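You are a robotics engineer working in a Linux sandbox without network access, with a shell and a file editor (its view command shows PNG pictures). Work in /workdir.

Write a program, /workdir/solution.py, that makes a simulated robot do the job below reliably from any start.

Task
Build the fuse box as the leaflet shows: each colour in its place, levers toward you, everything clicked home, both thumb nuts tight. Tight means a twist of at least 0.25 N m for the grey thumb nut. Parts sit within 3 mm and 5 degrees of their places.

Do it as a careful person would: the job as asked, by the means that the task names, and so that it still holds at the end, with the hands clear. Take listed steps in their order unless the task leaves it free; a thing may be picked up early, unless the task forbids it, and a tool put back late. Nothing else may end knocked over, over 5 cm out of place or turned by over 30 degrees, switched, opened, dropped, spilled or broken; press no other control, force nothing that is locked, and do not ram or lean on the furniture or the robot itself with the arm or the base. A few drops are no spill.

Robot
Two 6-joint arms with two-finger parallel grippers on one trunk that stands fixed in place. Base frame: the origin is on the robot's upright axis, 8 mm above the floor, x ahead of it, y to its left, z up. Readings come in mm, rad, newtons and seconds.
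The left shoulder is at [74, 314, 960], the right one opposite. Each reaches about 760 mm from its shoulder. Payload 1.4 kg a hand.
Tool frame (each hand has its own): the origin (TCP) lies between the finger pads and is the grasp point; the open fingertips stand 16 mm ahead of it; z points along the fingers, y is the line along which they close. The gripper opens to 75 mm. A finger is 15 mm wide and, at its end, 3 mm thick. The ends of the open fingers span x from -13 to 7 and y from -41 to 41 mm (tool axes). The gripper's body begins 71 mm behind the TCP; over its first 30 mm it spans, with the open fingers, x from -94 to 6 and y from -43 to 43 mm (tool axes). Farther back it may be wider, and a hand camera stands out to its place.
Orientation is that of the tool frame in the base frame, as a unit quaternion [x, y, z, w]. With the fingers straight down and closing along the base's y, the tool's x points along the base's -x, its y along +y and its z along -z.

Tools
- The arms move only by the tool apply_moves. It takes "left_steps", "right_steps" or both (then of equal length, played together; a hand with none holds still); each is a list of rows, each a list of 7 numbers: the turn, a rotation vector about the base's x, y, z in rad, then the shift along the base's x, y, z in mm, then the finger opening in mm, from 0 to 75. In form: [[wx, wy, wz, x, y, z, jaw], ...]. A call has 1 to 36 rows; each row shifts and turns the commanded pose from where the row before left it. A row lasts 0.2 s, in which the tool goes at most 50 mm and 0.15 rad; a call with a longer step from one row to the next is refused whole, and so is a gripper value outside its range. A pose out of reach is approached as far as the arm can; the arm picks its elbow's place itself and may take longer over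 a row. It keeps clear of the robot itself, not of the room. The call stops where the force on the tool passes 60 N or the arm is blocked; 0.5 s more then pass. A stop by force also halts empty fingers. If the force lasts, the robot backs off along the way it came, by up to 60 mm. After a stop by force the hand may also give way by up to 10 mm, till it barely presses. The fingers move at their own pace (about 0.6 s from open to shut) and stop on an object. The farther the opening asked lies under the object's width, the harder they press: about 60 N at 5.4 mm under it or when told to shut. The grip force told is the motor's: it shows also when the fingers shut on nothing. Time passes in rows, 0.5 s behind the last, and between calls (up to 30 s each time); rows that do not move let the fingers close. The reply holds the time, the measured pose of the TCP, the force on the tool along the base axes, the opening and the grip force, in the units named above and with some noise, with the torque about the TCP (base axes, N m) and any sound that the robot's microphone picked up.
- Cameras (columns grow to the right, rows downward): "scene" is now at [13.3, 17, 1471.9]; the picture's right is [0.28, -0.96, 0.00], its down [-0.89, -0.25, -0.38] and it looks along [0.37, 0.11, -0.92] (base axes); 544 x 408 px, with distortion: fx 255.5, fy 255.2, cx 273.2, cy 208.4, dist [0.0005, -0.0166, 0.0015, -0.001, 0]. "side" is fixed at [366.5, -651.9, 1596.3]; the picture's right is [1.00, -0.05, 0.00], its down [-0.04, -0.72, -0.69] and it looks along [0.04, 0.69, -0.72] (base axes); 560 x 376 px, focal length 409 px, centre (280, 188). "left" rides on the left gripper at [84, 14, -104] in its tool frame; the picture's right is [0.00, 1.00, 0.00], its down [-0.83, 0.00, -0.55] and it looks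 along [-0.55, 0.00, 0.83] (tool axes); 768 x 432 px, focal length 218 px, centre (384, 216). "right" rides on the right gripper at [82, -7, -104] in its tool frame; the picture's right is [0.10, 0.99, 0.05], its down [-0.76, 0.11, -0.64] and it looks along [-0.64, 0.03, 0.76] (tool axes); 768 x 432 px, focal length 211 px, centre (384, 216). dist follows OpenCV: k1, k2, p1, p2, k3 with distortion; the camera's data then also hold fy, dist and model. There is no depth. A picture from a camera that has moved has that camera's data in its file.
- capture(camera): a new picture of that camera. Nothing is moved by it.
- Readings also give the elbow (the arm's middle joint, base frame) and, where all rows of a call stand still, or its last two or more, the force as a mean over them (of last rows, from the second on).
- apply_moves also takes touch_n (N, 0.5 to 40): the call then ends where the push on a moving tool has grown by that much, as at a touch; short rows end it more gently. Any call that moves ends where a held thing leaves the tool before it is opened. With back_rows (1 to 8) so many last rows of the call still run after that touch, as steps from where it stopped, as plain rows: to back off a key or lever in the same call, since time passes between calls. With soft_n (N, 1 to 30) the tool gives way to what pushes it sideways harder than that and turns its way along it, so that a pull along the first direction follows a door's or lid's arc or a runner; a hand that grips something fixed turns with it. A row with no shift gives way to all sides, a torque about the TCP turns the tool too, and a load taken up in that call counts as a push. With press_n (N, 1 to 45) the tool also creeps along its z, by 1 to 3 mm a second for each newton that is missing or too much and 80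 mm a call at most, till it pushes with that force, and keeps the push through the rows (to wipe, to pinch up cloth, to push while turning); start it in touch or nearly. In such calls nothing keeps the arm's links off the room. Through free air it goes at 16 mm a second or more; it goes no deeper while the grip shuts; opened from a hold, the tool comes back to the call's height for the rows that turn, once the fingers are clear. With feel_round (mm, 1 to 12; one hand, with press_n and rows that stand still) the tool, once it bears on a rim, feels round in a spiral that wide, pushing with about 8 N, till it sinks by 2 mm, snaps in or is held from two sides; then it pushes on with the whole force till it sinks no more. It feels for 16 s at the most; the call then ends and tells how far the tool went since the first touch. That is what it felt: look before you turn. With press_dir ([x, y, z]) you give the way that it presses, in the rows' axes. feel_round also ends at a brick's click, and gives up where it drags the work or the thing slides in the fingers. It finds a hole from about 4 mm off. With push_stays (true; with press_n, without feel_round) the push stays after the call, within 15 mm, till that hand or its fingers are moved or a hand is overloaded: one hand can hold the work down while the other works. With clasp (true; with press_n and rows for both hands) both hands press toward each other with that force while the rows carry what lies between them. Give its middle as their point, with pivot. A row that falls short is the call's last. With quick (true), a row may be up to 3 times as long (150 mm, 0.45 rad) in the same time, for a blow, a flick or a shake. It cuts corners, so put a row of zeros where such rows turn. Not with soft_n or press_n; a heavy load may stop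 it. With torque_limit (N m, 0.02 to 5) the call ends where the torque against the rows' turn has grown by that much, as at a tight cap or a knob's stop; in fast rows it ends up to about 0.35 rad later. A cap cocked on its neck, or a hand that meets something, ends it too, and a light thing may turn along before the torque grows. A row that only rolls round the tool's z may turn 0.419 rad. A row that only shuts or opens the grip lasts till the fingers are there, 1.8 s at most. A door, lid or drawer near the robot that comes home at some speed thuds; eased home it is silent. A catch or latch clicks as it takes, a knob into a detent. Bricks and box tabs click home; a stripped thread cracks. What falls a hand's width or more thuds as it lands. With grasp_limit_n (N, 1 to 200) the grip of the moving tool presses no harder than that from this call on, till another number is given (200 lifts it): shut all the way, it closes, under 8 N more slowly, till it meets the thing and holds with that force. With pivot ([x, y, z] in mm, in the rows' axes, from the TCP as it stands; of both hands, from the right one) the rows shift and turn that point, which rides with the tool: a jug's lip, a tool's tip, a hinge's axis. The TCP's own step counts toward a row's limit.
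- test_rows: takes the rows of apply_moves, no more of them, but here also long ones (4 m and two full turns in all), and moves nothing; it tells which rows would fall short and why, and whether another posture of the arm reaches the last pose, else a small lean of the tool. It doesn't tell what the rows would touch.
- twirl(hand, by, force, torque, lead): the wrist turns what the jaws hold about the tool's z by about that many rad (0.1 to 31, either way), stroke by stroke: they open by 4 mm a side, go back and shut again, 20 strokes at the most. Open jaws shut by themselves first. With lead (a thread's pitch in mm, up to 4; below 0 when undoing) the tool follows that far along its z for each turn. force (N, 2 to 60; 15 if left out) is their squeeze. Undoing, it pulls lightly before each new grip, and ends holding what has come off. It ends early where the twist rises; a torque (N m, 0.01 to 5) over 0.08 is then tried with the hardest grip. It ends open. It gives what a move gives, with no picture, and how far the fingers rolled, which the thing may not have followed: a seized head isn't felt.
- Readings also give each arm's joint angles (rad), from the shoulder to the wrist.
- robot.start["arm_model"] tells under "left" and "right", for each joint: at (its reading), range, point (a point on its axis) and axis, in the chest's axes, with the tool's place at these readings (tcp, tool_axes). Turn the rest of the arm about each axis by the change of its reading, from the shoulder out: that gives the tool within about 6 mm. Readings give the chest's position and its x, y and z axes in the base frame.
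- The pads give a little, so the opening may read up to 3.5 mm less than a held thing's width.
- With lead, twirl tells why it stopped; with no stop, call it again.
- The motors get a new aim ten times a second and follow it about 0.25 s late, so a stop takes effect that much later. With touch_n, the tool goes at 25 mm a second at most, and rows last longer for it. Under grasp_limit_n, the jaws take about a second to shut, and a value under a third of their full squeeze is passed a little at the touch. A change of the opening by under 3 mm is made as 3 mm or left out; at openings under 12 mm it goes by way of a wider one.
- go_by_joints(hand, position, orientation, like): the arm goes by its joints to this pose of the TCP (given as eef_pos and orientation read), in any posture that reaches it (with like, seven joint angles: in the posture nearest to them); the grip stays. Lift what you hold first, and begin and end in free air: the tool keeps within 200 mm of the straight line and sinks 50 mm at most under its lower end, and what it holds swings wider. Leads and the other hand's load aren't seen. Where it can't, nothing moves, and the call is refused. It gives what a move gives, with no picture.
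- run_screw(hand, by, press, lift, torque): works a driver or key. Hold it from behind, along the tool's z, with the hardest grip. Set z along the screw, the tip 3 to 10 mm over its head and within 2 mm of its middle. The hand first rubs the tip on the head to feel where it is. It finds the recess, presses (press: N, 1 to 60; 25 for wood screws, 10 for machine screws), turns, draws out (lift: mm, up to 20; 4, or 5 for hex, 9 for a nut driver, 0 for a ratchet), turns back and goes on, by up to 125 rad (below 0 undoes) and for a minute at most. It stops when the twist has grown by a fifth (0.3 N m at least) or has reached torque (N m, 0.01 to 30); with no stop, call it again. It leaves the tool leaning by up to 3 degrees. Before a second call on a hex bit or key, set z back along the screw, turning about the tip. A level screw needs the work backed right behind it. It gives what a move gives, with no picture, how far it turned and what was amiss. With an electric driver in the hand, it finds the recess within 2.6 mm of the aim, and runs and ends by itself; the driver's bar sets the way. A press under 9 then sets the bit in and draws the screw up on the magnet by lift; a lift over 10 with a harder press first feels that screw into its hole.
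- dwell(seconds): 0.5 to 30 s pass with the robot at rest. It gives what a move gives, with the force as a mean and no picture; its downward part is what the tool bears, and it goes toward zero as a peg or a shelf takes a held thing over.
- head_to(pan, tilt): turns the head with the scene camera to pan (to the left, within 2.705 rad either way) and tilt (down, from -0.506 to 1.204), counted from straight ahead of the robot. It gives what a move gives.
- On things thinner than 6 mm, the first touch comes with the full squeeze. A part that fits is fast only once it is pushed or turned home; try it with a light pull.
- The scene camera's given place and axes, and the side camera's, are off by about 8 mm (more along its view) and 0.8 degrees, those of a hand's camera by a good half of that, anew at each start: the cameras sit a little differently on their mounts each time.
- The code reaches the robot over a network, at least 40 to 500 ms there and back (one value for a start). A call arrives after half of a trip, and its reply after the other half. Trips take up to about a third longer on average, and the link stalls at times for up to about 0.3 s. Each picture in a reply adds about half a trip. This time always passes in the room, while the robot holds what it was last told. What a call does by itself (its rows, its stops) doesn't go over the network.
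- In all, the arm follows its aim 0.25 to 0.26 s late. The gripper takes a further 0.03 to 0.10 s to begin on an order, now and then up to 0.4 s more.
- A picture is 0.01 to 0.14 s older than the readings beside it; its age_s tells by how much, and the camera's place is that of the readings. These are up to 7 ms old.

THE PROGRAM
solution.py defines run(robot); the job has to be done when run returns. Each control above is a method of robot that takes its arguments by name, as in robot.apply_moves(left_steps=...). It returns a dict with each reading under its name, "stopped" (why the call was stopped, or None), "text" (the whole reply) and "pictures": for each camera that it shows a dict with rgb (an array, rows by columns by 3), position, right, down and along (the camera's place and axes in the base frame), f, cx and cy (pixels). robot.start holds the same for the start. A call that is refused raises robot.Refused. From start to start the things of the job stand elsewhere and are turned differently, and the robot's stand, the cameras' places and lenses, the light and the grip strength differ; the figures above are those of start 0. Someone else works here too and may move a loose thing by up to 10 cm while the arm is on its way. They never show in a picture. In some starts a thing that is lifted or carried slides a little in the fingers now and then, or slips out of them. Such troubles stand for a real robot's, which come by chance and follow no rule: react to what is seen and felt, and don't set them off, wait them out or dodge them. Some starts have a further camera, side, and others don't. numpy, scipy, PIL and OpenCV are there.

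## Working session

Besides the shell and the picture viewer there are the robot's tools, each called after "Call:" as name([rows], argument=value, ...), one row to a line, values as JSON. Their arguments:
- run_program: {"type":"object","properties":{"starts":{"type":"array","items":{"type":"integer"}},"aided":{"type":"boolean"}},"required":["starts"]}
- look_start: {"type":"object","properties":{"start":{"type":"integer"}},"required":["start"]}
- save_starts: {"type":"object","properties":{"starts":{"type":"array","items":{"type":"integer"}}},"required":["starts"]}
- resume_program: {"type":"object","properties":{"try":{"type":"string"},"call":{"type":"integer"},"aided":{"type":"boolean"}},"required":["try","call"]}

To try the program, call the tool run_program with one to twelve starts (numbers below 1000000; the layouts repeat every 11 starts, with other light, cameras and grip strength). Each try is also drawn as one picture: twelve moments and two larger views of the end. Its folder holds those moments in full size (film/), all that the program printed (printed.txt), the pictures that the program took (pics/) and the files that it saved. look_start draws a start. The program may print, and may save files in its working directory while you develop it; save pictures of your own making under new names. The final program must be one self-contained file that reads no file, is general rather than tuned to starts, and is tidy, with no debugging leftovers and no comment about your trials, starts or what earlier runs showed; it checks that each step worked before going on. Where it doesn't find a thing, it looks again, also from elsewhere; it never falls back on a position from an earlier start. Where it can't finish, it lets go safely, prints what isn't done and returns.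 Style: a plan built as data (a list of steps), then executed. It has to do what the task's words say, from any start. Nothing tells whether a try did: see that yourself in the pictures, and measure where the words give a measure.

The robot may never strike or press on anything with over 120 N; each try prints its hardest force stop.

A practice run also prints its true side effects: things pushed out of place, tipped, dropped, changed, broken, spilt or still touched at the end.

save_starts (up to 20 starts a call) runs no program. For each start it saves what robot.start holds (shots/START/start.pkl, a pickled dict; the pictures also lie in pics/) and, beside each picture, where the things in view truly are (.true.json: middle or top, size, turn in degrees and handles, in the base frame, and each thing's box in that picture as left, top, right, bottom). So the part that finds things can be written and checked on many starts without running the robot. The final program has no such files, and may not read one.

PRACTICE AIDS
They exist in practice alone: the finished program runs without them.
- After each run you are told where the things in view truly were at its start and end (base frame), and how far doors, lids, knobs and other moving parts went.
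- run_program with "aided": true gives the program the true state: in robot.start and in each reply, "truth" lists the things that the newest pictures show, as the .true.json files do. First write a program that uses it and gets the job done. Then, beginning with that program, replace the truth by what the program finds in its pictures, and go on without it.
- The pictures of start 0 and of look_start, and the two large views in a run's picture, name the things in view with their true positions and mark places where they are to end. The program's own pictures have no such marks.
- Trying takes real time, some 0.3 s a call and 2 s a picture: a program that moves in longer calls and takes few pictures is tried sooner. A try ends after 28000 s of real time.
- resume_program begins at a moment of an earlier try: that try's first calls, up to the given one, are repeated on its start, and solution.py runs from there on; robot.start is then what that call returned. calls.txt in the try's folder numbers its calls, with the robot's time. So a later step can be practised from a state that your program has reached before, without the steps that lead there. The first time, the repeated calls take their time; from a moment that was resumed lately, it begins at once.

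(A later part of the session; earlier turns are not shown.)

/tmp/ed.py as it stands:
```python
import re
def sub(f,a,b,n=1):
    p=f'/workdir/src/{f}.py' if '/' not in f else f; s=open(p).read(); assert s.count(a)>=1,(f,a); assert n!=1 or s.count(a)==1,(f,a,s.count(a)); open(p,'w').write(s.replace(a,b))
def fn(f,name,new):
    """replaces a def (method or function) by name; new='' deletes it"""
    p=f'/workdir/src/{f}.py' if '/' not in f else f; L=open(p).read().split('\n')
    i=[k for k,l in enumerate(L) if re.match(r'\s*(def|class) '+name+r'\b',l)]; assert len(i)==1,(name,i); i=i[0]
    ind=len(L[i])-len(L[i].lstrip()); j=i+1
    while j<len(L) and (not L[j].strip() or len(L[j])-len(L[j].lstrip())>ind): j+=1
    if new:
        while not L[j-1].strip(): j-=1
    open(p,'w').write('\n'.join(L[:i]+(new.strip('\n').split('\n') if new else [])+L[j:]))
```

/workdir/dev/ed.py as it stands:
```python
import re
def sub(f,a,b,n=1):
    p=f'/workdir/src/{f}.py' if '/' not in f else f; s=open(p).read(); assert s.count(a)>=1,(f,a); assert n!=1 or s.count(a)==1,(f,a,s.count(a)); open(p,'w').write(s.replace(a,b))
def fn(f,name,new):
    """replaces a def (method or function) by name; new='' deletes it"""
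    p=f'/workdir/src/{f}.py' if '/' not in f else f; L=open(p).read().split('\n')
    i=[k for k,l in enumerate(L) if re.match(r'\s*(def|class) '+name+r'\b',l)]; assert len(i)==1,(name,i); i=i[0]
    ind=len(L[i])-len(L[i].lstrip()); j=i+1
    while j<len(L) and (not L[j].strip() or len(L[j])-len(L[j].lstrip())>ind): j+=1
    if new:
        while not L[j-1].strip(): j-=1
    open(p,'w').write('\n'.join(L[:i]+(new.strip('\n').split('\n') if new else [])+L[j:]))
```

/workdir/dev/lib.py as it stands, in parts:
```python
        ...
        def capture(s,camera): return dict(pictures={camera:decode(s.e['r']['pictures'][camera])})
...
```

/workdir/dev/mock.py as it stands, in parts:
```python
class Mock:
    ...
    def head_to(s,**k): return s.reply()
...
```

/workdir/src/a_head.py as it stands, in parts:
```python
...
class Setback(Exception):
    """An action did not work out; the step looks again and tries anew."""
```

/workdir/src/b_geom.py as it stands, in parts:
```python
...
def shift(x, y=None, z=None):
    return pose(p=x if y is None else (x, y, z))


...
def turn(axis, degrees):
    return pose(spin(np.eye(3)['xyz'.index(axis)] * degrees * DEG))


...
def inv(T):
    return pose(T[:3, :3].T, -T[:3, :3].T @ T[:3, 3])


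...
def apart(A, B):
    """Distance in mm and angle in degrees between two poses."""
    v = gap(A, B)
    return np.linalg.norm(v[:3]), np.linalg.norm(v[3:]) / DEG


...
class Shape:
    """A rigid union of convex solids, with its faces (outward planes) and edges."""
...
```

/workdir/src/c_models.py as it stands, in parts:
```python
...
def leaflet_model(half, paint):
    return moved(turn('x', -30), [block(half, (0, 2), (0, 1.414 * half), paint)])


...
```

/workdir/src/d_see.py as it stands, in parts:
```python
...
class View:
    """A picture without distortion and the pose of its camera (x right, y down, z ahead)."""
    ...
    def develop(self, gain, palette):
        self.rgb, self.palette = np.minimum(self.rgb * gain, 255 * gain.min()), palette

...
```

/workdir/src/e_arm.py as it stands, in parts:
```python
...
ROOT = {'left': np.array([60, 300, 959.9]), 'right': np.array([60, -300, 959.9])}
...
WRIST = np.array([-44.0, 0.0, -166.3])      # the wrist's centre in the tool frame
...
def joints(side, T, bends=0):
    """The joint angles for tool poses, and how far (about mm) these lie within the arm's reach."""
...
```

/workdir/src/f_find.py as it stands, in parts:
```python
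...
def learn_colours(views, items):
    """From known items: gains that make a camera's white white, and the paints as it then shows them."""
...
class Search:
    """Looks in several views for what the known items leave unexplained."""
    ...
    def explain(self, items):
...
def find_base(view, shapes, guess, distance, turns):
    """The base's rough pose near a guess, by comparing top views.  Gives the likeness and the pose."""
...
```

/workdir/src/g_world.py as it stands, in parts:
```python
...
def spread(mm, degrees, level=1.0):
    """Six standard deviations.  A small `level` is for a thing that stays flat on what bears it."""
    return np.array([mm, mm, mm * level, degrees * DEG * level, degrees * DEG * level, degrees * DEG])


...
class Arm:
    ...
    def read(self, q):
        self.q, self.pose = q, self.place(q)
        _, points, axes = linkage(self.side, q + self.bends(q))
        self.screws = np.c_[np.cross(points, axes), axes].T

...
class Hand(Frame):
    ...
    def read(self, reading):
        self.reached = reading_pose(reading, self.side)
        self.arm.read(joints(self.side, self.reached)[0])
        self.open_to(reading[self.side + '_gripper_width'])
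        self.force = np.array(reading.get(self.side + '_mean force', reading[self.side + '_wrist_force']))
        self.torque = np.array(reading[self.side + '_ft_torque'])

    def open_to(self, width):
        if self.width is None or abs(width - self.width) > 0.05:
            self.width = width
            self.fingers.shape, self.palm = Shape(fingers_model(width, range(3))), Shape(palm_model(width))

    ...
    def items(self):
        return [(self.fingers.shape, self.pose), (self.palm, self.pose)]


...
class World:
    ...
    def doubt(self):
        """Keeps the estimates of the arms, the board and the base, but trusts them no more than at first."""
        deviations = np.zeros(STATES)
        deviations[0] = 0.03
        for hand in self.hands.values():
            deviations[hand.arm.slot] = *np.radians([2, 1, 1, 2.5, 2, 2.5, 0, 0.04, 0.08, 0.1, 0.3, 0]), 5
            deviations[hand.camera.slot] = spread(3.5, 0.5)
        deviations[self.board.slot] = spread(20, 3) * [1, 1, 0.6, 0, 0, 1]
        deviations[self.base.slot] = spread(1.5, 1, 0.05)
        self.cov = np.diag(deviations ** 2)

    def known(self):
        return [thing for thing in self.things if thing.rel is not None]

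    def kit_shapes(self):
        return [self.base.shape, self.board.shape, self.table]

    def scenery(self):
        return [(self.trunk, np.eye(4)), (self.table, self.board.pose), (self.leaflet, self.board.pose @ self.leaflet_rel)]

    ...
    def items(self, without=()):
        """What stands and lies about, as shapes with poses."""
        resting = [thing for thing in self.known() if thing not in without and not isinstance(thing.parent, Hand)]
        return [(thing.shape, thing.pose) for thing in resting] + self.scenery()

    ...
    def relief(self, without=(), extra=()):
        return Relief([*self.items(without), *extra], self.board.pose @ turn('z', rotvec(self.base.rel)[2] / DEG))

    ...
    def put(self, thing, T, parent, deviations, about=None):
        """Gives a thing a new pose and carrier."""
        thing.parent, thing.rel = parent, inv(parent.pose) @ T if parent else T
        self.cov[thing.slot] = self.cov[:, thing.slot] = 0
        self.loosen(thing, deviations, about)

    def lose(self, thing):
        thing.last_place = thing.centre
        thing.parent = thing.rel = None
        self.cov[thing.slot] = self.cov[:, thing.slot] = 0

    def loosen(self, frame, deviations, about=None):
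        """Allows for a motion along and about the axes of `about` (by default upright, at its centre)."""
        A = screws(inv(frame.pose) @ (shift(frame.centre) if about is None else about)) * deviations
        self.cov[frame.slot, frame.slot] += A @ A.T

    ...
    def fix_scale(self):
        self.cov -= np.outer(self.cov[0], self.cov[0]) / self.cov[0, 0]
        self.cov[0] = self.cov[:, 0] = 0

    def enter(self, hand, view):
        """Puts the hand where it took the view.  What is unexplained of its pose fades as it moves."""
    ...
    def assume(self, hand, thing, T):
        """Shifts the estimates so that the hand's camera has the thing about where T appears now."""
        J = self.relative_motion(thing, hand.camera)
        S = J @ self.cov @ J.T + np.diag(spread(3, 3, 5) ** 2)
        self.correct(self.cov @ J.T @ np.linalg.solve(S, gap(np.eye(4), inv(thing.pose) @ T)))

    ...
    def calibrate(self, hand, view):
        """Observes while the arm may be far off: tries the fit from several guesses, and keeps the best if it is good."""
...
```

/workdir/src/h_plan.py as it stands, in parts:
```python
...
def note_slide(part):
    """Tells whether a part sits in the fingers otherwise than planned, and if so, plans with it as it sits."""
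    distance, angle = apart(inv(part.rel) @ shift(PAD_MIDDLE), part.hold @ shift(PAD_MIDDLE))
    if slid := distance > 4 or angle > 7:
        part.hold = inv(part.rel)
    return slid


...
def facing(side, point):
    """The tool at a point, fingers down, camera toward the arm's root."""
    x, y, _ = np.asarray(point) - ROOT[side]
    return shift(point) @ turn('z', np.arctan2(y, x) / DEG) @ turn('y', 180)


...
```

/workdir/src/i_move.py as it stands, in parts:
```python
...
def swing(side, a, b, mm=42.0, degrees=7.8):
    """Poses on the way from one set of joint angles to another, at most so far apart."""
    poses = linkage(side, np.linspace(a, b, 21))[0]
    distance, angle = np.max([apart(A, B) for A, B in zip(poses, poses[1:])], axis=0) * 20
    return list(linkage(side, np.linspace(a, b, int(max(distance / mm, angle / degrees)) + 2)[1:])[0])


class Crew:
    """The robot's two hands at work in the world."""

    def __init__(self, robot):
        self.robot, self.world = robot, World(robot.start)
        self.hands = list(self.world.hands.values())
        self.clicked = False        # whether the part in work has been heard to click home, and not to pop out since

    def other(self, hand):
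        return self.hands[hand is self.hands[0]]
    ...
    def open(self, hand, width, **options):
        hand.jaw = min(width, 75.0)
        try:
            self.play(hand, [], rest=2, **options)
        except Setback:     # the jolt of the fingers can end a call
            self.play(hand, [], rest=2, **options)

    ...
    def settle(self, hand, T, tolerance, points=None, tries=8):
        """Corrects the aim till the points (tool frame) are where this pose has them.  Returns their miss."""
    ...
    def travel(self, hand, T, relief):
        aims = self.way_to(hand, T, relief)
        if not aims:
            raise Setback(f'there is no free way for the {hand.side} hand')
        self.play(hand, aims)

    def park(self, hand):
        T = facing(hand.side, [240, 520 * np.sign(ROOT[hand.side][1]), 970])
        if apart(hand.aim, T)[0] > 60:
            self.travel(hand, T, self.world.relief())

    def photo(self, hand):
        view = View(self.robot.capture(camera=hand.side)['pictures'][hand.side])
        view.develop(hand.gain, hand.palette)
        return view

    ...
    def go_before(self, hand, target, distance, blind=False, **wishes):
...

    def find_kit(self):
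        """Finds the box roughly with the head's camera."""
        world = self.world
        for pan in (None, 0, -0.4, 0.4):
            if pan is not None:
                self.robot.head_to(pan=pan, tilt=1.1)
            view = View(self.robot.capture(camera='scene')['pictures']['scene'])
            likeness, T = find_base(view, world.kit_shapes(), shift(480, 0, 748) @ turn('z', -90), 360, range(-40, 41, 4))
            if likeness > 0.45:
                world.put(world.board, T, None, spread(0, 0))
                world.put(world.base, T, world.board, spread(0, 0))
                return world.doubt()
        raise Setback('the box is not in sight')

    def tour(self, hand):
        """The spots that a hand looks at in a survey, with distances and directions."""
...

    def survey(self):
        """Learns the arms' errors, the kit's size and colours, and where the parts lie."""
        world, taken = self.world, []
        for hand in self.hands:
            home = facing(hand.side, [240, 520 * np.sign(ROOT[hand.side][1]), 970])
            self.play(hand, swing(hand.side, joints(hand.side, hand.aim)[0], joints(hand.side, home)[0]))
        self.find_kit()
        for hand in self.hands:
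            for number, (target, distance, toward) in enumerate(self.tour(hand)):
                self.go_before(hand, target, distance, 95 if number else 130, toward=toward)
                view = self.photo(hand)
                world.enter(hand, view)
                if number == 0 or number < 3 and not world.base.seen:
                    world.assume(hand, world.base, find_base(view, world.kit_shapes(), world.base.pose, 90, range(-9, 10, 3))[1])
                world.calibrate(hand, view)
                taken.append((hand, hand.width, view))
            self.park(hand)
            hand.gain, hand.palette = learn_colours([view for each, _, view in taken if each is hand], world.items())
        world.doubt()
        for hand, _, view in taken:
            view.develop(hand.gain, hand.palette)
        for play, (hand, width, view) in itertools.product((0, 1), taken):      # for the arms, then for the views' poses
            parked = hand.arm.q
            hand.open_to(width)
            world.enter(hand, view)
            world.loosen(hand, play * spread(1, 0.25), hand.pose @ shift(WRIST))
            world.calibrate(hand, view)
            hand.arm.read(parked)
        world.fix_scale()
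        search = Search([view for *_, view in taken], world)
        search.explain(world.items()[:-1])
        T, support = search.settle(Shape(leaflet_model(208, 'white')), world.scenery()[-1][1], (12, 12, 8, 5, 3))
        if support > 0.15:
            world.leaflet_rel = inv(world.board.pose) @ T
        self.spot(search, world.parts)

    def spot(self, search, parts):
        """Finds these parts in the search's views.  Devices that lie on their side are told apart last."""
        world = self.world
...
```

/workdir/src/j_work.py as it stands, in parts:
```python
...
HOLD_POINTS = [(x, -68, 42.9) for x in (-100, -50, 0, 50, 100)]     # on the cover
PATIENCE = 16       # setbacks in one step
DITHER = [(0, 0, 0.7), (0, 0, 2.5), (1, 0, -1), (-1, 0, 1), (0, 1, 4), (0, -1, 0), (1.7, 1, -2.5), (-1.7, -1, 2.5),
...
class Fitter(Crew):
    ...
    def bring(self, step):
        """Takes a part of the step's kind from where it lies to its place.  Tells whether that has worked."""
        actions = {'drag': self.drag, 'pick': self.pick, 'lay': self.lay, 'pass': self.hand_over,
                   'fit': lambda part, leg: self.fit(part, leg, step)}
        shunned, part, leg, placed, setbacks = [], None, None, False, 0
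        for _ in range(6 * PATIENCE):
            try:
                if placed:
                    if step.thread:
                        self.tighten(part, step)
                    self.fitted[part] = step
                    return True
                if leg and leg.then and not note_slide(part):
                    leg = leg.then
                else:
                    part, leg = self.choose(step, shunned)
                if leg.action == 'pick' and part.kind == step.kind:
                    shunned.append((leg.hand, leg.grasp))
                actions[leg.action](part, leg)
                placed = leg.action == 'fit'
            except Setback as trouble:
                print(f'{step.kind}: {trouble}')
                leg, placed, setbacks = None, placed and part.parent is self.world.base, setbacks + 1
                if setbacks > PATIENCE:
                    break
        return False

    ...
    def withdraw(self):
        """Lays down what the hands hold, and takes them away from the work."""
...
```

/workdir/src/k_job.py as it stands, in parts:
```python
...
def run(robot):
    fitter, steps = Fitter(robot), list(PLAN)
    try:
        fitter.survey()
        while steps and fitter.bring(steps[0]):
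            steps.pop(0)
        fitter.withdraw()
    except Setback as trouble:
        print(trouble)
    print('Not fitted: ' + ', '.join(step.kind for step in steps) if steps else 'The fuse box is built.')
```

View /workdir/v/a.png

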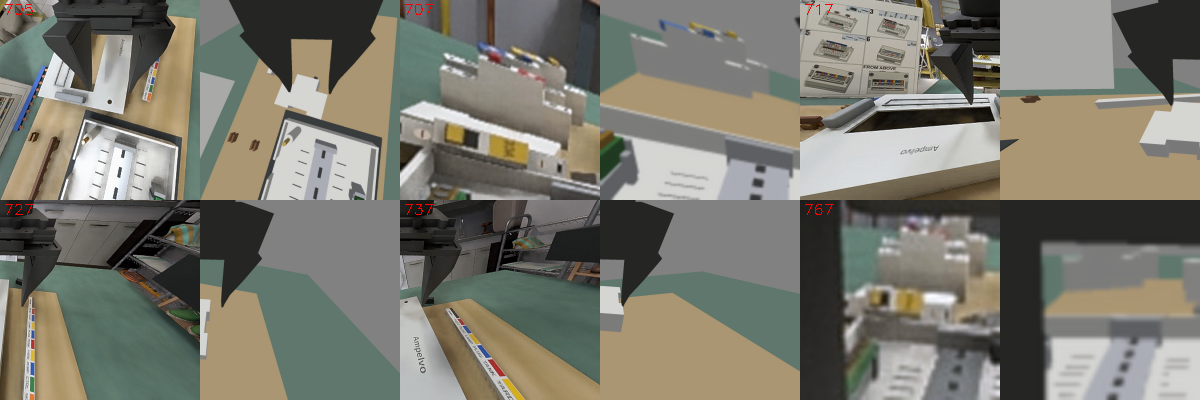

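```bash
cd /workdir && python3 - <<'E'
exec(open('dev/ed.py').read())
fn('i_move','find_kit','''    def find_kit(self):
        """Takes the hands out of the way, and finds the box roughly with the head's camera."""
        world = self.world
        for hand in self.hands:
            self.play(hand, swing(hand.side, *(joints(hand.side, T)[0] for T in (hand.aim, parking(hand)))))
        for pan in (None, 0, -0.4, 0.4):
            if pan is not None:
                self.robot.head_to(pan=pan, tilt=1.1)
            view = View(self.robot.capture(camera='scene')['pictures']['scene'])
            likeness, T = find_base(view, world.kit_shapes(), shift(480, 0, 748) @ turn('z', -90), 360, range(-40, 41, 4))
            if likeness > 0.45:
                world.put(world.board, T, None, spread(0, 0))
                return world.put(world.base, T, world.board, spread(0, 0))
        raise Setback('the box is not in sight')
''')
fn('i_move','survey','''    def survey(self):
        """Learns the arms' errors, the kit's size and colours, and where the loose parts lie."""
        world, taken = self.world, []
        for part in world.parts:
            if part.parent is world.board:
                world.lose(part)
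        world.doubt()
        for hand in self.hands:
            for number, (target, distance, toward) in enumerate(self.tour(hand)):
                self.go_before(hand, target, distance, 95 if number else 130, toward=toward)
                view = self.photo(hand)
                world.enter(hand, view)
                if number < 3 and not (number and world.base.seen) and all(part.rel is None for part in world.parts):
                    world.assume(hand, world.base, find_base(view, world.kit_shapes(), world.base.pose, 90, range(-9, 10, 3))[1])
                world.calibrate(hand, view)
                taken.append((hand, hand.width, view))
            self.park(hand)
            views = [view for each, _, view in taken if each is hand]
            gain, hand.palette = learn_colours(views, world.items())
            hand.gain = hand.gain * gain
            for view in views:
                view.develop(gain, hand.palette)
        world.doubt()
        for play, (hand, width, view) in itertools.product((0, 1), taken):      # for the arms, then for the views' poses
            parked = hand.arm.q
            hand.open_to(width)
            world.enter(hand, view)
            world.loosen(hand, play * spread(1, 0.25), hand.pose @ shift(WRIST))
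            world.calibrate(hand, view)
            hand.arm.read(parked)
        world.fix_scale()
        search = Search([view for *_, view in taken], world)
        search.explain(world.items()[:-1])
        T, support = search.settle(Shape(leaflet_model(208, 'white')), world.scenery()[-1][1], (12, 12, 8, 5, 3))
        if support > 0.15:
            world.leaflet_rel = inv(world.board.pose) @ T
        self.spot(search, world.parts)
''')
fn('i_move','park','''    def park(self, hand):
        if apart(hand.aim, parking(hand))[0] > 60:
            self.travel(hand, parking(hand), self.world.relief())
''')
sub('i_move','''class Crew:
''','''def parking(hand):
    return facing(hand.side, [240, 520 * np.sign(ROOT[hand.side][1]), 970])


class Crew:
''')
sub('j_work','''                if leg and leg.then and not note_slide(part):
''','''                if setbacks == PATIENCE // 2:
                    shunned, setbacks = [], setbacks + 1
                    self.withdraw()
                    self.survey()
                if leg and leg.then and not note_slide(part):
''')
sub('j_work','''PATIENCE = 16       # setbacks in one step''','''PATIENCE = 20       # setbacks in one step; after half of them, all is surveyed anew''')
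sub('k_job','''        fitter.survey()
''','''        fitter.find_kit()
        fitter.survey()
''')
sub('g_world','''        deviations[self.board.slot] = spread(20''','''        for thing in self.known():
            deviations[thing.slot] = spread(0.5, 0.3)
        deviations[self.board.slot] = spread(20''')
sub('g_world','''Keeps the estimates of the arms, the board and the base, but''','''Keeps the estimates, but''')
E
grep -n "survey()" dev/*.py; grep -E 'blue busbar|grommet' runs/029_start71/trace.txt | cut -c1-130; ./q "
L=loadlog(29,71); moves(L,'grommet',6); moves(L,'blue comb',6)
print(' '.join('%d%s:%d/%d'%(e['n'],e['kw']['camera'][0],100*e['things'][0][3],100*e['things'][1][3]) for e in L if 'things' in e and (e['n']<60 or 940<e['n']<1000)))
print([(e['n'],n,round(u,2)) for e in L if 'things' in e and 940<e['n']<1000 for k,T,n,u,h in e['things'] if k=='blue busbar'])
print([(e['n'],n,round(u,2),T[:3,3].round()) for e in L if 'things' in e and e['n']<47 for k,T,n,u,h in e['things'] if k=='grommet'])
calls(L,962,971)
" | sed 's/np.float64//g'
```

```text
dev/sv.py:25:    try: F.survey()
dev/svr.py:16:    try: F.survey()
dev/tail.py:42:            F = Fitter(R); F.survey(); open(f'ck{R.n - 1:04d}_survey.bin', 'wb').write(dump_state(F))
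missing ['blue busbar'] scale 0.956
[42] grommet pick c4.3 r at[10,0,12] yy z[-0.3,0.0,-1.0] sk0 lean15
[44] !! grommet: the grommet is not where it was
[44] grommet pick c5.7 r at[0,0,18] yx z[0.0,-0.5,-0.9] sk0 lean48
[46] !! grommet: the grommet is not where it was
[54] grommet pick c4.5 r at[-10,0,12] yy z[0.3,0.0,-1.0] sk0 lean15
[64] grommet fit c0.0
[101] grommet pick c2.0 r at[0,0,12] yy z[0.3,0.0,-1.0] sk0 lean13
[114] grommet fit c0.0
[928] blue busbar drag c24.5 r from[-18.0,206.0,-8.0] by[-130.0,0.0,0.0] at[-65.0,4.0,5.0] lean38
[940] blue busbar drag c22.3 l from[-153.0,212.0,-8.0] by[-200.0,0.0,0.0] at[67.0,5.0,7.0] lean53
[951] blue busbar drag c19.0 l from[-355.0,214.0,-9.0] by[-140.0,0.0,0.0] at[-52.0,4.0,7.0] lean49
[962] blue busbar drag c16.7 l from[-495.0,215.0,-9.0] by[0.0,-200.0,0.0] at[-16.0,5.0,7.0] lean53
[972] !! blue busbar: the blue busbar is not where it was
[980] blue busbar drag c16.7 l from[-494.0,212.0,-8.0] by[0.0,-180.0,0.0] at[-16.0,4.0,7.0] lean49
[990] !! blue busbar: the blue busbar is not where it was
[998] blue busbar drag c16.7 l from[-494.0,211.0,-8.0] by[0.0,-180.0,0.0] at[-16.0,4.0,7.0] lean49
[1008] blue busbar pick c22.2 l at[50,-4,2] yz z[0.0,1.0,0.0] sk0 lean0
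[1022] blue busbar hand_over c0.0 r at[0,0,10] yy z[-0.3,0.0,-1.0] sk0.0 lean63
[1041] blue busbar fit c0.6
3 [357.0, -424.0, 753.0] -65.0 0 [745.0, 761.0]
3 [393.0, -522.0, 751.0] -64.0 25 [736.0, 765.0]
43 [346.0, -473.0, 753.0] -65.0 0 [745.0, 761.0]
63 [345.0, -472.0, 761.0] -65.0 0 [753.0, 770.0]
65 [548.0, -95.0, 789.0] -100.0 1 [781.0, 798.0]
69 [551.0, -95.0, 783.0] -100.0 1 [775.0, 791.0]
81 [551.0, -96.0, 769.0] -100.0 0 [761.0, 777.0]
87 [551.0, -95.0, 761.0] -100.0 0 [752.0, 769.0]
113 [392.0, -521.0, 764.0] -65.0 24 [749.0, 778.0]
115 [537.0, -175.0, 792.0] 80.0 1 [783.0, 800.0]
119 [538.0, -178.0, 783.0] 80.0 1 [775.0, 792.0]
128 [537.0, -178.0, 768.0] 80.0 0 [760.0, 776.0]
134 [537.0, -177.0, 761.0] 80.0 0 [752.0, 769.0]
797 [543.0, -175.0, 761.0] 81.0 0 [752.0, 769.0]
808 [557.0, -92.0, 761.0] -99.0 0 [752.0, 769.0]
1556 [561.0, -98.0, 760.0] -101.0 0 [752.0, 769.0]
3 [676.0, -142.0, 743.0] -104.0 112 [737.0, 749.0]
939 [705.0, -8.0, 739.0] -102.0 90 [737.0, 742.0]
950 [743.0, 190.0, 739.0] -101.0 90 [737.0, 742.0]
961 [769.0, 328.0, 739.0] -101.0 90 [737.0, 742.0]
1007 [589.0, 356.0, 739.0] -103.0 90 [737.0, 742.0]
1021 [587.0, 357.0, 746.0] -104.0 90 [743.0, 748.0]
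1023 [415.0, -13.0, 930.0] -149.0 59 [914.0, 947.0]
1042 [512.0, -127.0, 814.0] -100.0 1 [804.0, 824.0]
1045 [510.0, -128.0, 805.0] -99.0 1 [796.0, 815.0]
1060 [511.0, -127.0, 797.0] -99.0 1 [788.0, 807.0]
43r:47/46 45r:43/35 47r:41/40 49r:42/22 51r:49/49 53r:45/49 55r:42/0 57r:47/0 59r:45/0 943l:32/0 945l:24/0 950l:42/0 953l:2/0 955l:2/0 961l:38/0 964l:7/0 966l:7/0 971l:46/0 973l:54/0 975l:61/0 977l:43/0 979l:52/0 982l:46/0 984l:35/0 989l:51/0 991l:53/0 993l:44/0 995l:55/31 997l:59/44
[(943, 307, (0.29)), (945, 275, (0.3)), (950, 345, (0.39)), (953, 384, (0.33)), (955, 361, (0.31)), (961, 381, (0.31)), (964, 197, (0.38)), (966, 174, (0.36)), (971, 193, (0.02)), (982, 183, (0.35)), (984, 165, (0.35)), (989, 170, (0.01))]
[(43, 67, (0.0), array([ 372., -416.,  745.])), (43, 25, (0.31), array([ 412., -510.,  743.])), (45, 77, (0.43), array([ 411., -510.,  742.]))]
962 l 2 [0.0, 0.0, 0.0]  -> [749.9, 276.9, 779.4] F [-2, 0, -1] w 0.0 
963 l 32 [8.5, 31.4, 1.1]  -> [757.7, 309.0, 781.5] F [-6, 0, 2] w 0.0 
964 cap l  base 0.00
965 l 3 [-0.9, 2.2, -12.8]  -> [757.9, 310.0, 769.3] F [-5, -1, 1] w 0.0 
966 cap l  base 0.00
967 l 2 [-0.1, 0.2, -1.8]  -> [757.4, 310.5, 767.8] F [1, 0, 2] w 0.0 
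968 l 36 [-216.1, 35.5, -30.6]  -> [556.2, 346.8, 753.9] F [5, -1, 0] w 0.0 
969 l 8 [14.5, -0.4, 22.4]  -> [556.0, 346.6, 756.2] F [1, 1, -1] w 0.0 
970 l 4 [0.0, 0.0, 16.1]  -> [557.2, 346.9, 773.6] F [1, 0, -3] w 0.0 
971 cap l  base 0.00
```

```bash
cd /workdir && sed -i 's/try: F.survey()/try: F.find_kit(); F.survey()/' dev/sv.py dev/svr.py && sed -i 's/F = Fitter(R); F.survey()/F = Fitter(R); F.find_kit(); F.survey()/' dev/tail.py && cat dev/det.py dev/runmock.py; awk '{print $1,$2,$3,$4,$5,$9,$10,$11,$12,$13,$18,$19,$(NF-2),$(NF-1)}' /tmp/pert7.txt | tail -19; pgrep -f svr.py; ls dev/sv | tr '\n' ' '; df -h /workdir | tail -1
```

```text
TN={'cover':'fuse box cover','red':'twenty','blue':'sixteen','yellow':'ten amp','green':'two amp','orange':'night','switch':'residual','blue busbar':'blue comb','brown busbar':'brown comb','earth bar':'green earth','grommet':'cable grommet','strip':'xx','nut':'xx'}
def sv(a):
    D=load_state(open(f'/workdir/dev/sv/{a}.bin','rb').read()) if 0 else None
    class U(pickle.Unpickler):
        def persistent_load(s,i): return globals().get(i)
    D=U(io.BytesIO(zlib.decompress(open(f'/workdir/dev/sv/{a}.bin','rb').read()))).load(); W=D['world']; upgrade(W)
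    for t in W.things: t.shape=Shape(KINDS[t.kind].solids,W.scale)
    for v in D['views']:
        v.rgb=v.rgb.astype(np.float32); v.palette=np.array([v.palette[i] if n in GROUND else c for i,(n,c) in enumerate(PAINTS.items())],np.float32)
    F=Fitter.__new__(Fitter); F.world=W; F.hands=list(W.hands.values()); F.fitted={}; F.snaps=0
    return F,D['views'],D['truth'] or truth(int(a.split('_')[1]))
def svs(): return sorted((os.path.basename(f)[:-4] for f in glob.glob('/workdir/dev/sv/*_*.bin')),key=lambda a:tuple(map(int,a.split('_')))[::-1])
def judge(part,tr):
    if part.rel is None: return 'MISSING'
    d=sorted([(np.linalg.norm((q['centre']-part.centre)[:2]),q['tilt']) for q in tr if q['name'].startswith(TN[part.kind])]+[(999,0)])[0]
    tilt=np.degrees(np.arccos(np.clip(part.pose[2,2],-1,1)))
    if part.kind=='grommet' and tilt>135: tilt=180-tilt
    return f'd{d[0]:.0f} tilt{tilt:.0f}/{d[1]:.0f}' if 15<d[0]<999 or abs(tilt-d[1])>10 else ''
def detect(a):
    F,V,tr=sv(a); t=time.time(); F.spot(Search(V,F.world),F.world.parts); tr=aligned(F,tr)
    print(a,f'{time.time()-t:.0f}s',[(p.kind,judge(p,tr)) for p in F.world.parts if judge(p,tr)],flush=True)
    open(f'/workdir/dev/sv/{a}.ck','wb').write(dump_state(F))
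def pmap(f,xs):
    import multiprocessing as mp
    ps=[mp.get_context('fork').Process(target=lambda k:[f(x) for x in xs[k::2]],args=(k,)) for k in (0,1)]
    [p.start() for p in ps]; [p.join() for p in ps]
def closeups(F,V,part,T=None,n=3,size=200,model=True):
    W=F.world; T=part.pose if T is None else T; c=apply(T,part.shape.middle); U=[]; ims=[]
    for v in V:
        if v.shows(c):
            lo,hi=v.window([(part.shape,T)],6); m=(lo+hi)//2; r=min(max(hi-lo)//2,214); m=np.clip(m,r,v.size-r)
            d=Drawing(v,[(part.shape,T)]+W.items([part])+v.own,(m-r,m+r)); U.append((-d.mask(0).sum(),len(U),v,d))
    for _,_,v,d in sorted(U)[:n]:
        h,w=d.rgb.shape[:2]; x,y=d.low
        ims+=[cv2.resize(np.clip(a,0,255).astype(np.uint8)[::-1,::-1],(size,size),interpolation=cv2.INTER_CUBIC) for a in (v.rgb[y:y+h,x:x+w]*1.15,d.rgb*1.15)[:1+model]]
    return ims
def svck(a):
    F,V,tr=sv(a); return load_state(open(f'/workdir/dev/sv/{a}.ck','rb').read()),V,tr
def aligned(F,tr):
    d=[min((q['centre']-p.centre for q in tr if q['name'].startswith(TN[p.kind])),key=np.linalg.norm) for p in F.world.parts if p.rel is not None and TN[p.kind]!='xx']
    return [dict(q,centre=q['centre']-np.median(d,axis=0)) for q in tr]
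def redetect(a,kinds):
    F,V,tr=svck(a); tr=aligned(F,tr); P=[p for p in F.world.parts if p.kind in kinds]; t=time.time()
    for p in P: p.rel=None
    F.spot(Search(V,F.world),P); print(a,f'{time.time()-t:.0f}s',[(p.kind,judge(p,tr)) for p in F.world.parts if judge(p,tr)],flush=True)
def alike(a,kinds):
    F,V,tr=svck(a); W=F.world; tr=aligned(F,tr); S=Search(V,W); out=[]
    for p in W.parts:
        if p.kind not in kinds or p.rel is None: continue
        S.explain(W.items([p])); K=KINDS[p.kind]; r=[]
        for A in [np.eye(4)]+K.look_alikes:
            T=p.pose@A
            if max(T[2,:3]@R[2,:3]*k for R in K.rests for k in (1,)for tw in K.twins for R in [R@tw])<.8: continue
            T=raised(T,apply(p.pose,p.shape.corners)[:,2].min()-apply(T,p.shape.corners)[:,2].min())
            T,u=S.settle(p.shape,T); r.append(f"{np.degrees(np.arccos(T[2,2])):.0f}:{S.merit(p.shape,K.rests,T[None])[0]:.2f}/{u:.2f}/{S.evidence(p.shape,T):.0f}")
        out.append(f"{p.kind[:9]} {judge(p,tr)} "+' '.join(r))
    print(a,' | '.join(out).replace('0.','.'),flush=True)
def detect(a):
    F,V,tr=sv(a); t=time.time(); S=Search(V,F.world); F.spot(S,F.world.parts); tr=aligned(F,tr); t=time.time()-t; low=[]
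    for p in F.world.parts:
        if p.rel is not None:
            S.explain(F.world.items([p])); T,u=S.settle(p.shape,p.pose,(2,)); m=S.merit(p.shape,KINDS[p.kind].rests,T[None])[0]
            if m+2*u<.65: low.append(f'{p.kind} {m:.2f}/{u:.2f}')
    print(a,f'{t:.0f}s',[(p.kind,judge(p,tr)) for p in F.world.parts if judge(p,tr)],low,flush=True)
    open(f'/workdir/dev/sv/{a}.ck','wb').write(dump_state(F))
"""runmock.py SV first last : runs PLAN[first:last] on a mock, earlier parts placed"""
exec(open('/workdir/dev/lib.py').read()); exec(open('/workdir/dev/mock.py').read()); exec(open('/workdir/dev/trace.py').read())
_drag=Fitter.drag; _braced=braced; PEND=[]
def _d(self,part,leg): PEND[:]=[(min((t for t in self.robot.things if t[0]==part.kind),key=lambda t:apart(t[1],part.pose)[0]),leg.way+UP*(self.world.ground(part.centre+leg.way)[0]-self.world.ground(part.centre)[0]))]; _drag(self,part,leg)
def braced(*a):
    while PEND and a[3] is not PAD_MIDDLE: t,w=PEND.pop(); t[1]=shift(w)@t[1]
    return _braced(*a)
Fitter.drag=_d
def topview(F,name='a',extra=()):
    W=F.world; v=View(dict(rgb=np.zeros((420,1200,3),np.uint8),f=3000,cx=600,cy=290,right=[1,0,0],down=[0,-1,0],along=[0,0,-1],position=[0,0,3000])); v.pose=W.board.pose@v.pose
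    return np.clip(Drawing(v,W.items()[:-1]+list(extra)).rgb,0,255).astype(np.uint8)
def mockup(a,first):
    F0=load_state(open(f'/workdir/dev/sv/{a}.ck','rb').read()); W0=F0.world; st=int(a.split('_')[1])
    M=Mock(st%11,dict(scale=W0.scale,board=W0.board.pose,parts=[],leaflet=W0.leaflet_rel)); F=Fitter(M); W=F.world
    W.correct(np.r_[W0.scale-1,np.zeros(STATES-1)]); W.put(W.board,W0.board.pose,None,spread(0,0)); W.put(W.base,W0.board.pose,W.board,spread(0,0)); W.doubt(); W.cov*=.02; W.fix_scale(); W.leaflet_rel=W0.leaflet_rel
    for p,q in zip(W.parts,W0.parts):
        if q.rel is not None: W.put(p,q.pose,W.board,spread(1,1))
        if q.rel is not None and flat_pose(W,p) is not None: W.put(p,flat_pose(W,p),W.board,spread(1,1))
    for step in PLAN[:first]:
        p=[p for p in W.parts if p.kind==step.kind and p not in F.fitted][0]; F.fitted[p]=step; W.put(p,F.seat(step),W.base,spread(.3,.3))
    M.things=[[p.kind,p.pose.copy()]+[1]*(p in F.fitted) for p in W.parts if p.rel is not None]
    return F,M
if len(sys.argv)>3:
  first,last=map(int,sys.argv[1:3])
  for a in sys.argv[3:]:
    F,M=mockup(a,first); t=time.time()
    for step in PLAN[first:last]:
        if not F.bring(step): print('FAILED',step.kind)
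    print('start',a,'calls',M.calls,'pics',M.pics,'time',round(time.time()-t),flush=True)
25_33 53/51 37/54 42/55 51/32 40/44 41/58 60/50 59/50 44/47 44/48 41/52 1.002 96
25_37 57/58 35/56 43/54 45/56 39/49 35/63 55/57 31/52 44/50 49/49 35/56 0.983 84
25_41 51/50 55/57 43/56 45/42 40/50 56/58 59/57 57/54 46/55 51/50 53/59 1.016 76
25_43 54/50 46/55 45/49 47/50 44/53 49/58 57/56 56/55 46/54 42/51 47/55 1.022 63
26_34 51/49 63/50 42/54 49/51 45/48 52/56 53/57 64/55 48/53 34/50 58/61 1.024 79
26_35 36/51 38/52 38/50 41/56 34/52 39/53 46/48 37/51 40/49 43/49 38/57 1.023 90
26_36 47/57 42/53 34/56 43/36 35/46 35/52 48/47 35/48 44/49 49/40 31/44 0.969 119
26_38 49/50 47/49 39/55 55/33 44/48 45/63 47/46 37/47 36/44 36/40 35/51 0.957 136
26_39 54/51 40/56 44/52 41/49 34/50 33/53 61/57 46/54 43/54 44/52 45/62 1.030 98
26_42 53/46 55/53 45/54 50/51 39/49 58/58 52/54 55/55 44/48 38/40 47/56 0.970 93
26_52 53/54 44/57 44/59 39/53 43/57 46/55 59/54 53/55 51/51 46/52 52/59 1.020 97
28_55 60/47 55/47 53/54 56/43 53/48 45/45 53/49 59/50 47/51 46/49 57/53 1.001 69
28_56 43/50 55/48 39/49 44/52 28/50 37/59 53/52 52/53 46/54 42/53 49/57 1.027 92
2038
10_4.bin 10_4.ck 11_4.bin 11_4.ck 11_9.bin 11_9.ck 12_4.bin 12_4.ck 12_7.bin 12_7.ck 13_2.bin 13_2.ck 13_6.bin 13_6.ck 13_8.bin 13_8.ck 14_2.bin 14_2.ck 14_8.bin 14_8.ck 15_1.ck 17_0.ck 17_3.ck 25_33.bin 25_33.ck 25_37.bin 25_37.ck 25_41.bin 25_41.ck 25_43.bin 25_43.ck 26_34.bin 26_34.ck 26_35.bin 26_35.ck 26_36.bin 26_36.ck 26_38.bin 26_38.ck 26_39.bin 26_39.ck 26_42.bin 26_42.ck 26_52.bin 26_52.ck 28_55.ck 28_56.ck 28_58.ck 28_59.ck 28_60.ck 28_62.ck 28_65.ck 9_10.bin 9_10.ck 9_4.bin 9_4.ck 9_5.bin 9_5.ck 9_7.bin 9_7.ck 9_9.bin 9_9.ck /dev/vda        252G   14G   68G  17% /
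```

```bash
cd /workdir && ls && ls dev exp src && wc -l src/* && cat /tmp/pert7.txt | tail -30 && ps aux | grep python | head
```

```text
bak
dev
exp
pics
q
runs
shots
solution.py
src
start0
v
dev:
ba.py
base.py
build.py
bundle.py
c9_0.pkl
c9_1.pkl
c9_10.pkl
c9_2.pkl
c9_3.pkl
c9_4.pkl
c9_5.pkl
c9_6.pkl
c9_7.pkl
c9_8.pkl
c9_9.pkl
cache9.py
cal.pkl
cal2.pkl
cal9.py
ckpt.py
col1.pkl
col10.pkl
col3.pkl
col4.pkl
col6.pkl
col7.pkl
col9.py
comp.py
comp2.py
data8.py
det.py
det8.py
det9.py
ed.py
f9_0.pkl
f9_1.pkl
f9_10.pkl
f9_2.pkl
f9_3.pkl
f9_4.pkl
f9_5.pkl
f9_6.pkl
f9_7.pkl
f9_8.pkl
f9_9.pkl
far.py
find0.py
fit.py
fit8.py
found1.pkl
found10.pkl
found3.pkl
found4.pkl
found6.pkl
found7.pkl
gauge.py
init8.py
jumps.py
kin.py
lib.py
lib_old.py
mk.sh
mock.py
models0.py
ms.sh
nuts.py
params.pkl
plan_map.py
presses.py
q.py
rec.py
refit.py
rf11_4.pkl
rf11_9.pkl
rf12_4.pkl
rf12_7.pkl
riv.py
riv2.py
riv3.py
runmock.py
simple.py
simple2.py
st1.pkl
st10.pkl
st3.pkl
st4.pkl
st6.pkl
st7.pkl
st_33.pkl
st_34.pkl
st_35.pkl
st_36.pkl
st_37.pkl
st_38.pkl
st_39.pkl
st_41.pkl
st_42.pkl
st_43.pkl
st_52.pkl
stray.py
stray2.py
stray3.py
sv
sv.py
svr.py
tail.py
tr.sh
trace.py
tune.py

exp:
all.py
e1.py
e2.py
mix.py
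room.py

src:
a_head.py
b_geom.py
c2_kinds.py
c_models.py
d_see.py
e_arm.py
f_find.py
g_world.py
h_plan.py
i_move.py
j_work.py
k_job.py
    25 src/a_head.py
   159 src/b_geom.py
    86 src/c2_kinds.py
   132 src/c_models.py
   237 src/d_see.py
    86 src/e_arm.py
   330 src/f_find.py
   357 src/g_world.py
   522 src/h_plan.py
   333 src/i_move.py
   550 src/j_work.py
    52 src/k_job.py
  2869 total
25_33 53/51 37/54 42/55 51/32 35/59 48/40 49/43 40/44 41/58 60/50 59/50 44/47 57/43 41/56 44/46 51/22 44/48 41/52 | 51/45 45/54 52/56 60/32 63/49 60/49 46/48 57/41 1.002 96 17s
25_37 57/58 35/56 43/54 45/56 30/72 30/40 41/39 39/49 35/63 55/57 31/52 44/50 38/37 37/51 45/42 50/51 49/49 35/56 | 53/59 41/57 46/56 49/52 60/50 37/49 50/54 39/38 0.983 84 14s
25_41 51/50 55/57 43/56 45/42 40/65 27/45 50/51 40/50 56/58 59/57 57/54 46/55 56/56 52/58 22/48 33/46 51/50 53/59 | 55/48 58/57 45/56 49/45 55/58 53/55 46/55 54/58 1.016 76 13s
25_43 54/50 46/55 45/49 47/50 49/59 57/37 62/22 44/53 49/58 57/56 56/55 46/54 48/46 46/63 53/46 65/50 42/51 47/55 | 53/48 43/56 40/53 45/52 58/60 56/55 44/54 47/46 1.022 63 10s
26_34 51/49 63/50 42/54 49/51 57/54 43/41 44/47 45/48 52/56 53/57 64/55 48/53 54/57 53/61 37/49 52/23 34/50 58/61 | 49/45 62/50 50/50 48/50 54/58 60/56 45/55 52/56 1.024 79 13s
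26_35 36/51 38/52 38/50 41/56 35/51 32/39 34/40 34/52 39/53 46/48 37/51 40/49 41/42 29/56 48/39 51/37 43/49 38/57 | 43/48 46/53 47/49 52/50 55/50 44/47 42/47 46/45 1.023 90 15s
26_36 47/57 42/53 34/56 43/36 29/64 34/17 36/34 35/46 35/52 48/47 35/48 44/49 39/42 25/0 40/38 45/42 49/40 31/44 | 50/59 55/53 40/55 57/36 54/41 40/49 51/49 45/42 0.969 119 22s
26_38 49/50 47/49 39/55 55/33 38/55 34/5 42/13 44/48 45/63 47/46 37/47 36/44 33/35 27/56 42/0 45/0 36/40 35/51 | 50/56 59/52 41/54 63/32 49/46 39/46 35/44 37/31 0.957 136 21s
26_39 54/51 40/56 44/52 41/49 42/40 35/0 45/0 34/50 33/53 61/57 46/54 43/54 50/62 45/58 47/41 63/51 44/52 45/62 | 55/55 41/56 43/55 47/48 64/57 34/25 44/53 51/58 1.030 98 18s
26_42 53/46 55/53 45/54 50/51 46/59 39/34 43/45 39/49 58/58 52/54 55/55 44/48 49/49 32/47 40/11 49/30 38/40 47/56 | 0/49 57/52 44/55 50/54 51/55 53/53 48/51 50/48 0.970 93 16s
26_52 53/54 44/57 44/59 39/53 39/57 29/37 31/46 43/57 46/55 59/54 53/55 51/51 44/48 41/50 41/50 42/52 46/52 52/59 | 51/58 50/52 52/62 46/50 60/55 51/56 49/54 47/49 1.020 97 16s
28_55 60/47 55/47 53/54 56/43 55/63 48/33 47/35 53/48 45/45 53/49 59/50 47/51 58/53 52/55 44/33 57/44 46/49 57/53 | 56/46 56/51 50/55 55/46 47/46 57/49 49/51 58/57 1.001 69 12s
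28_56 43/50 55/48 39/49 44/52 39/51 32/41 35/42 28/50 37/59 53/52 52/53 46/54 45/47 39/66 25/36 38/32 42/53 49/57 | 49/52 60/49 46/50 48/52 55/53 52/53 45/51 48/47 1.027 92 16s
28_58 51/46 46/47 32/49 48/34 37/49 28/7 38/17 35/13 37/47 60/57 54/51 43/48 51/44 54/0 62/0 67/0 42/54 54/64 | 43/53 50/50 34/54 52/33 61/60 54/53 44/54 52/45 0.971 102 18s
agent     2327  0.0  0.0   4320  2664 ?        S    02:44   0:00 grep python
```

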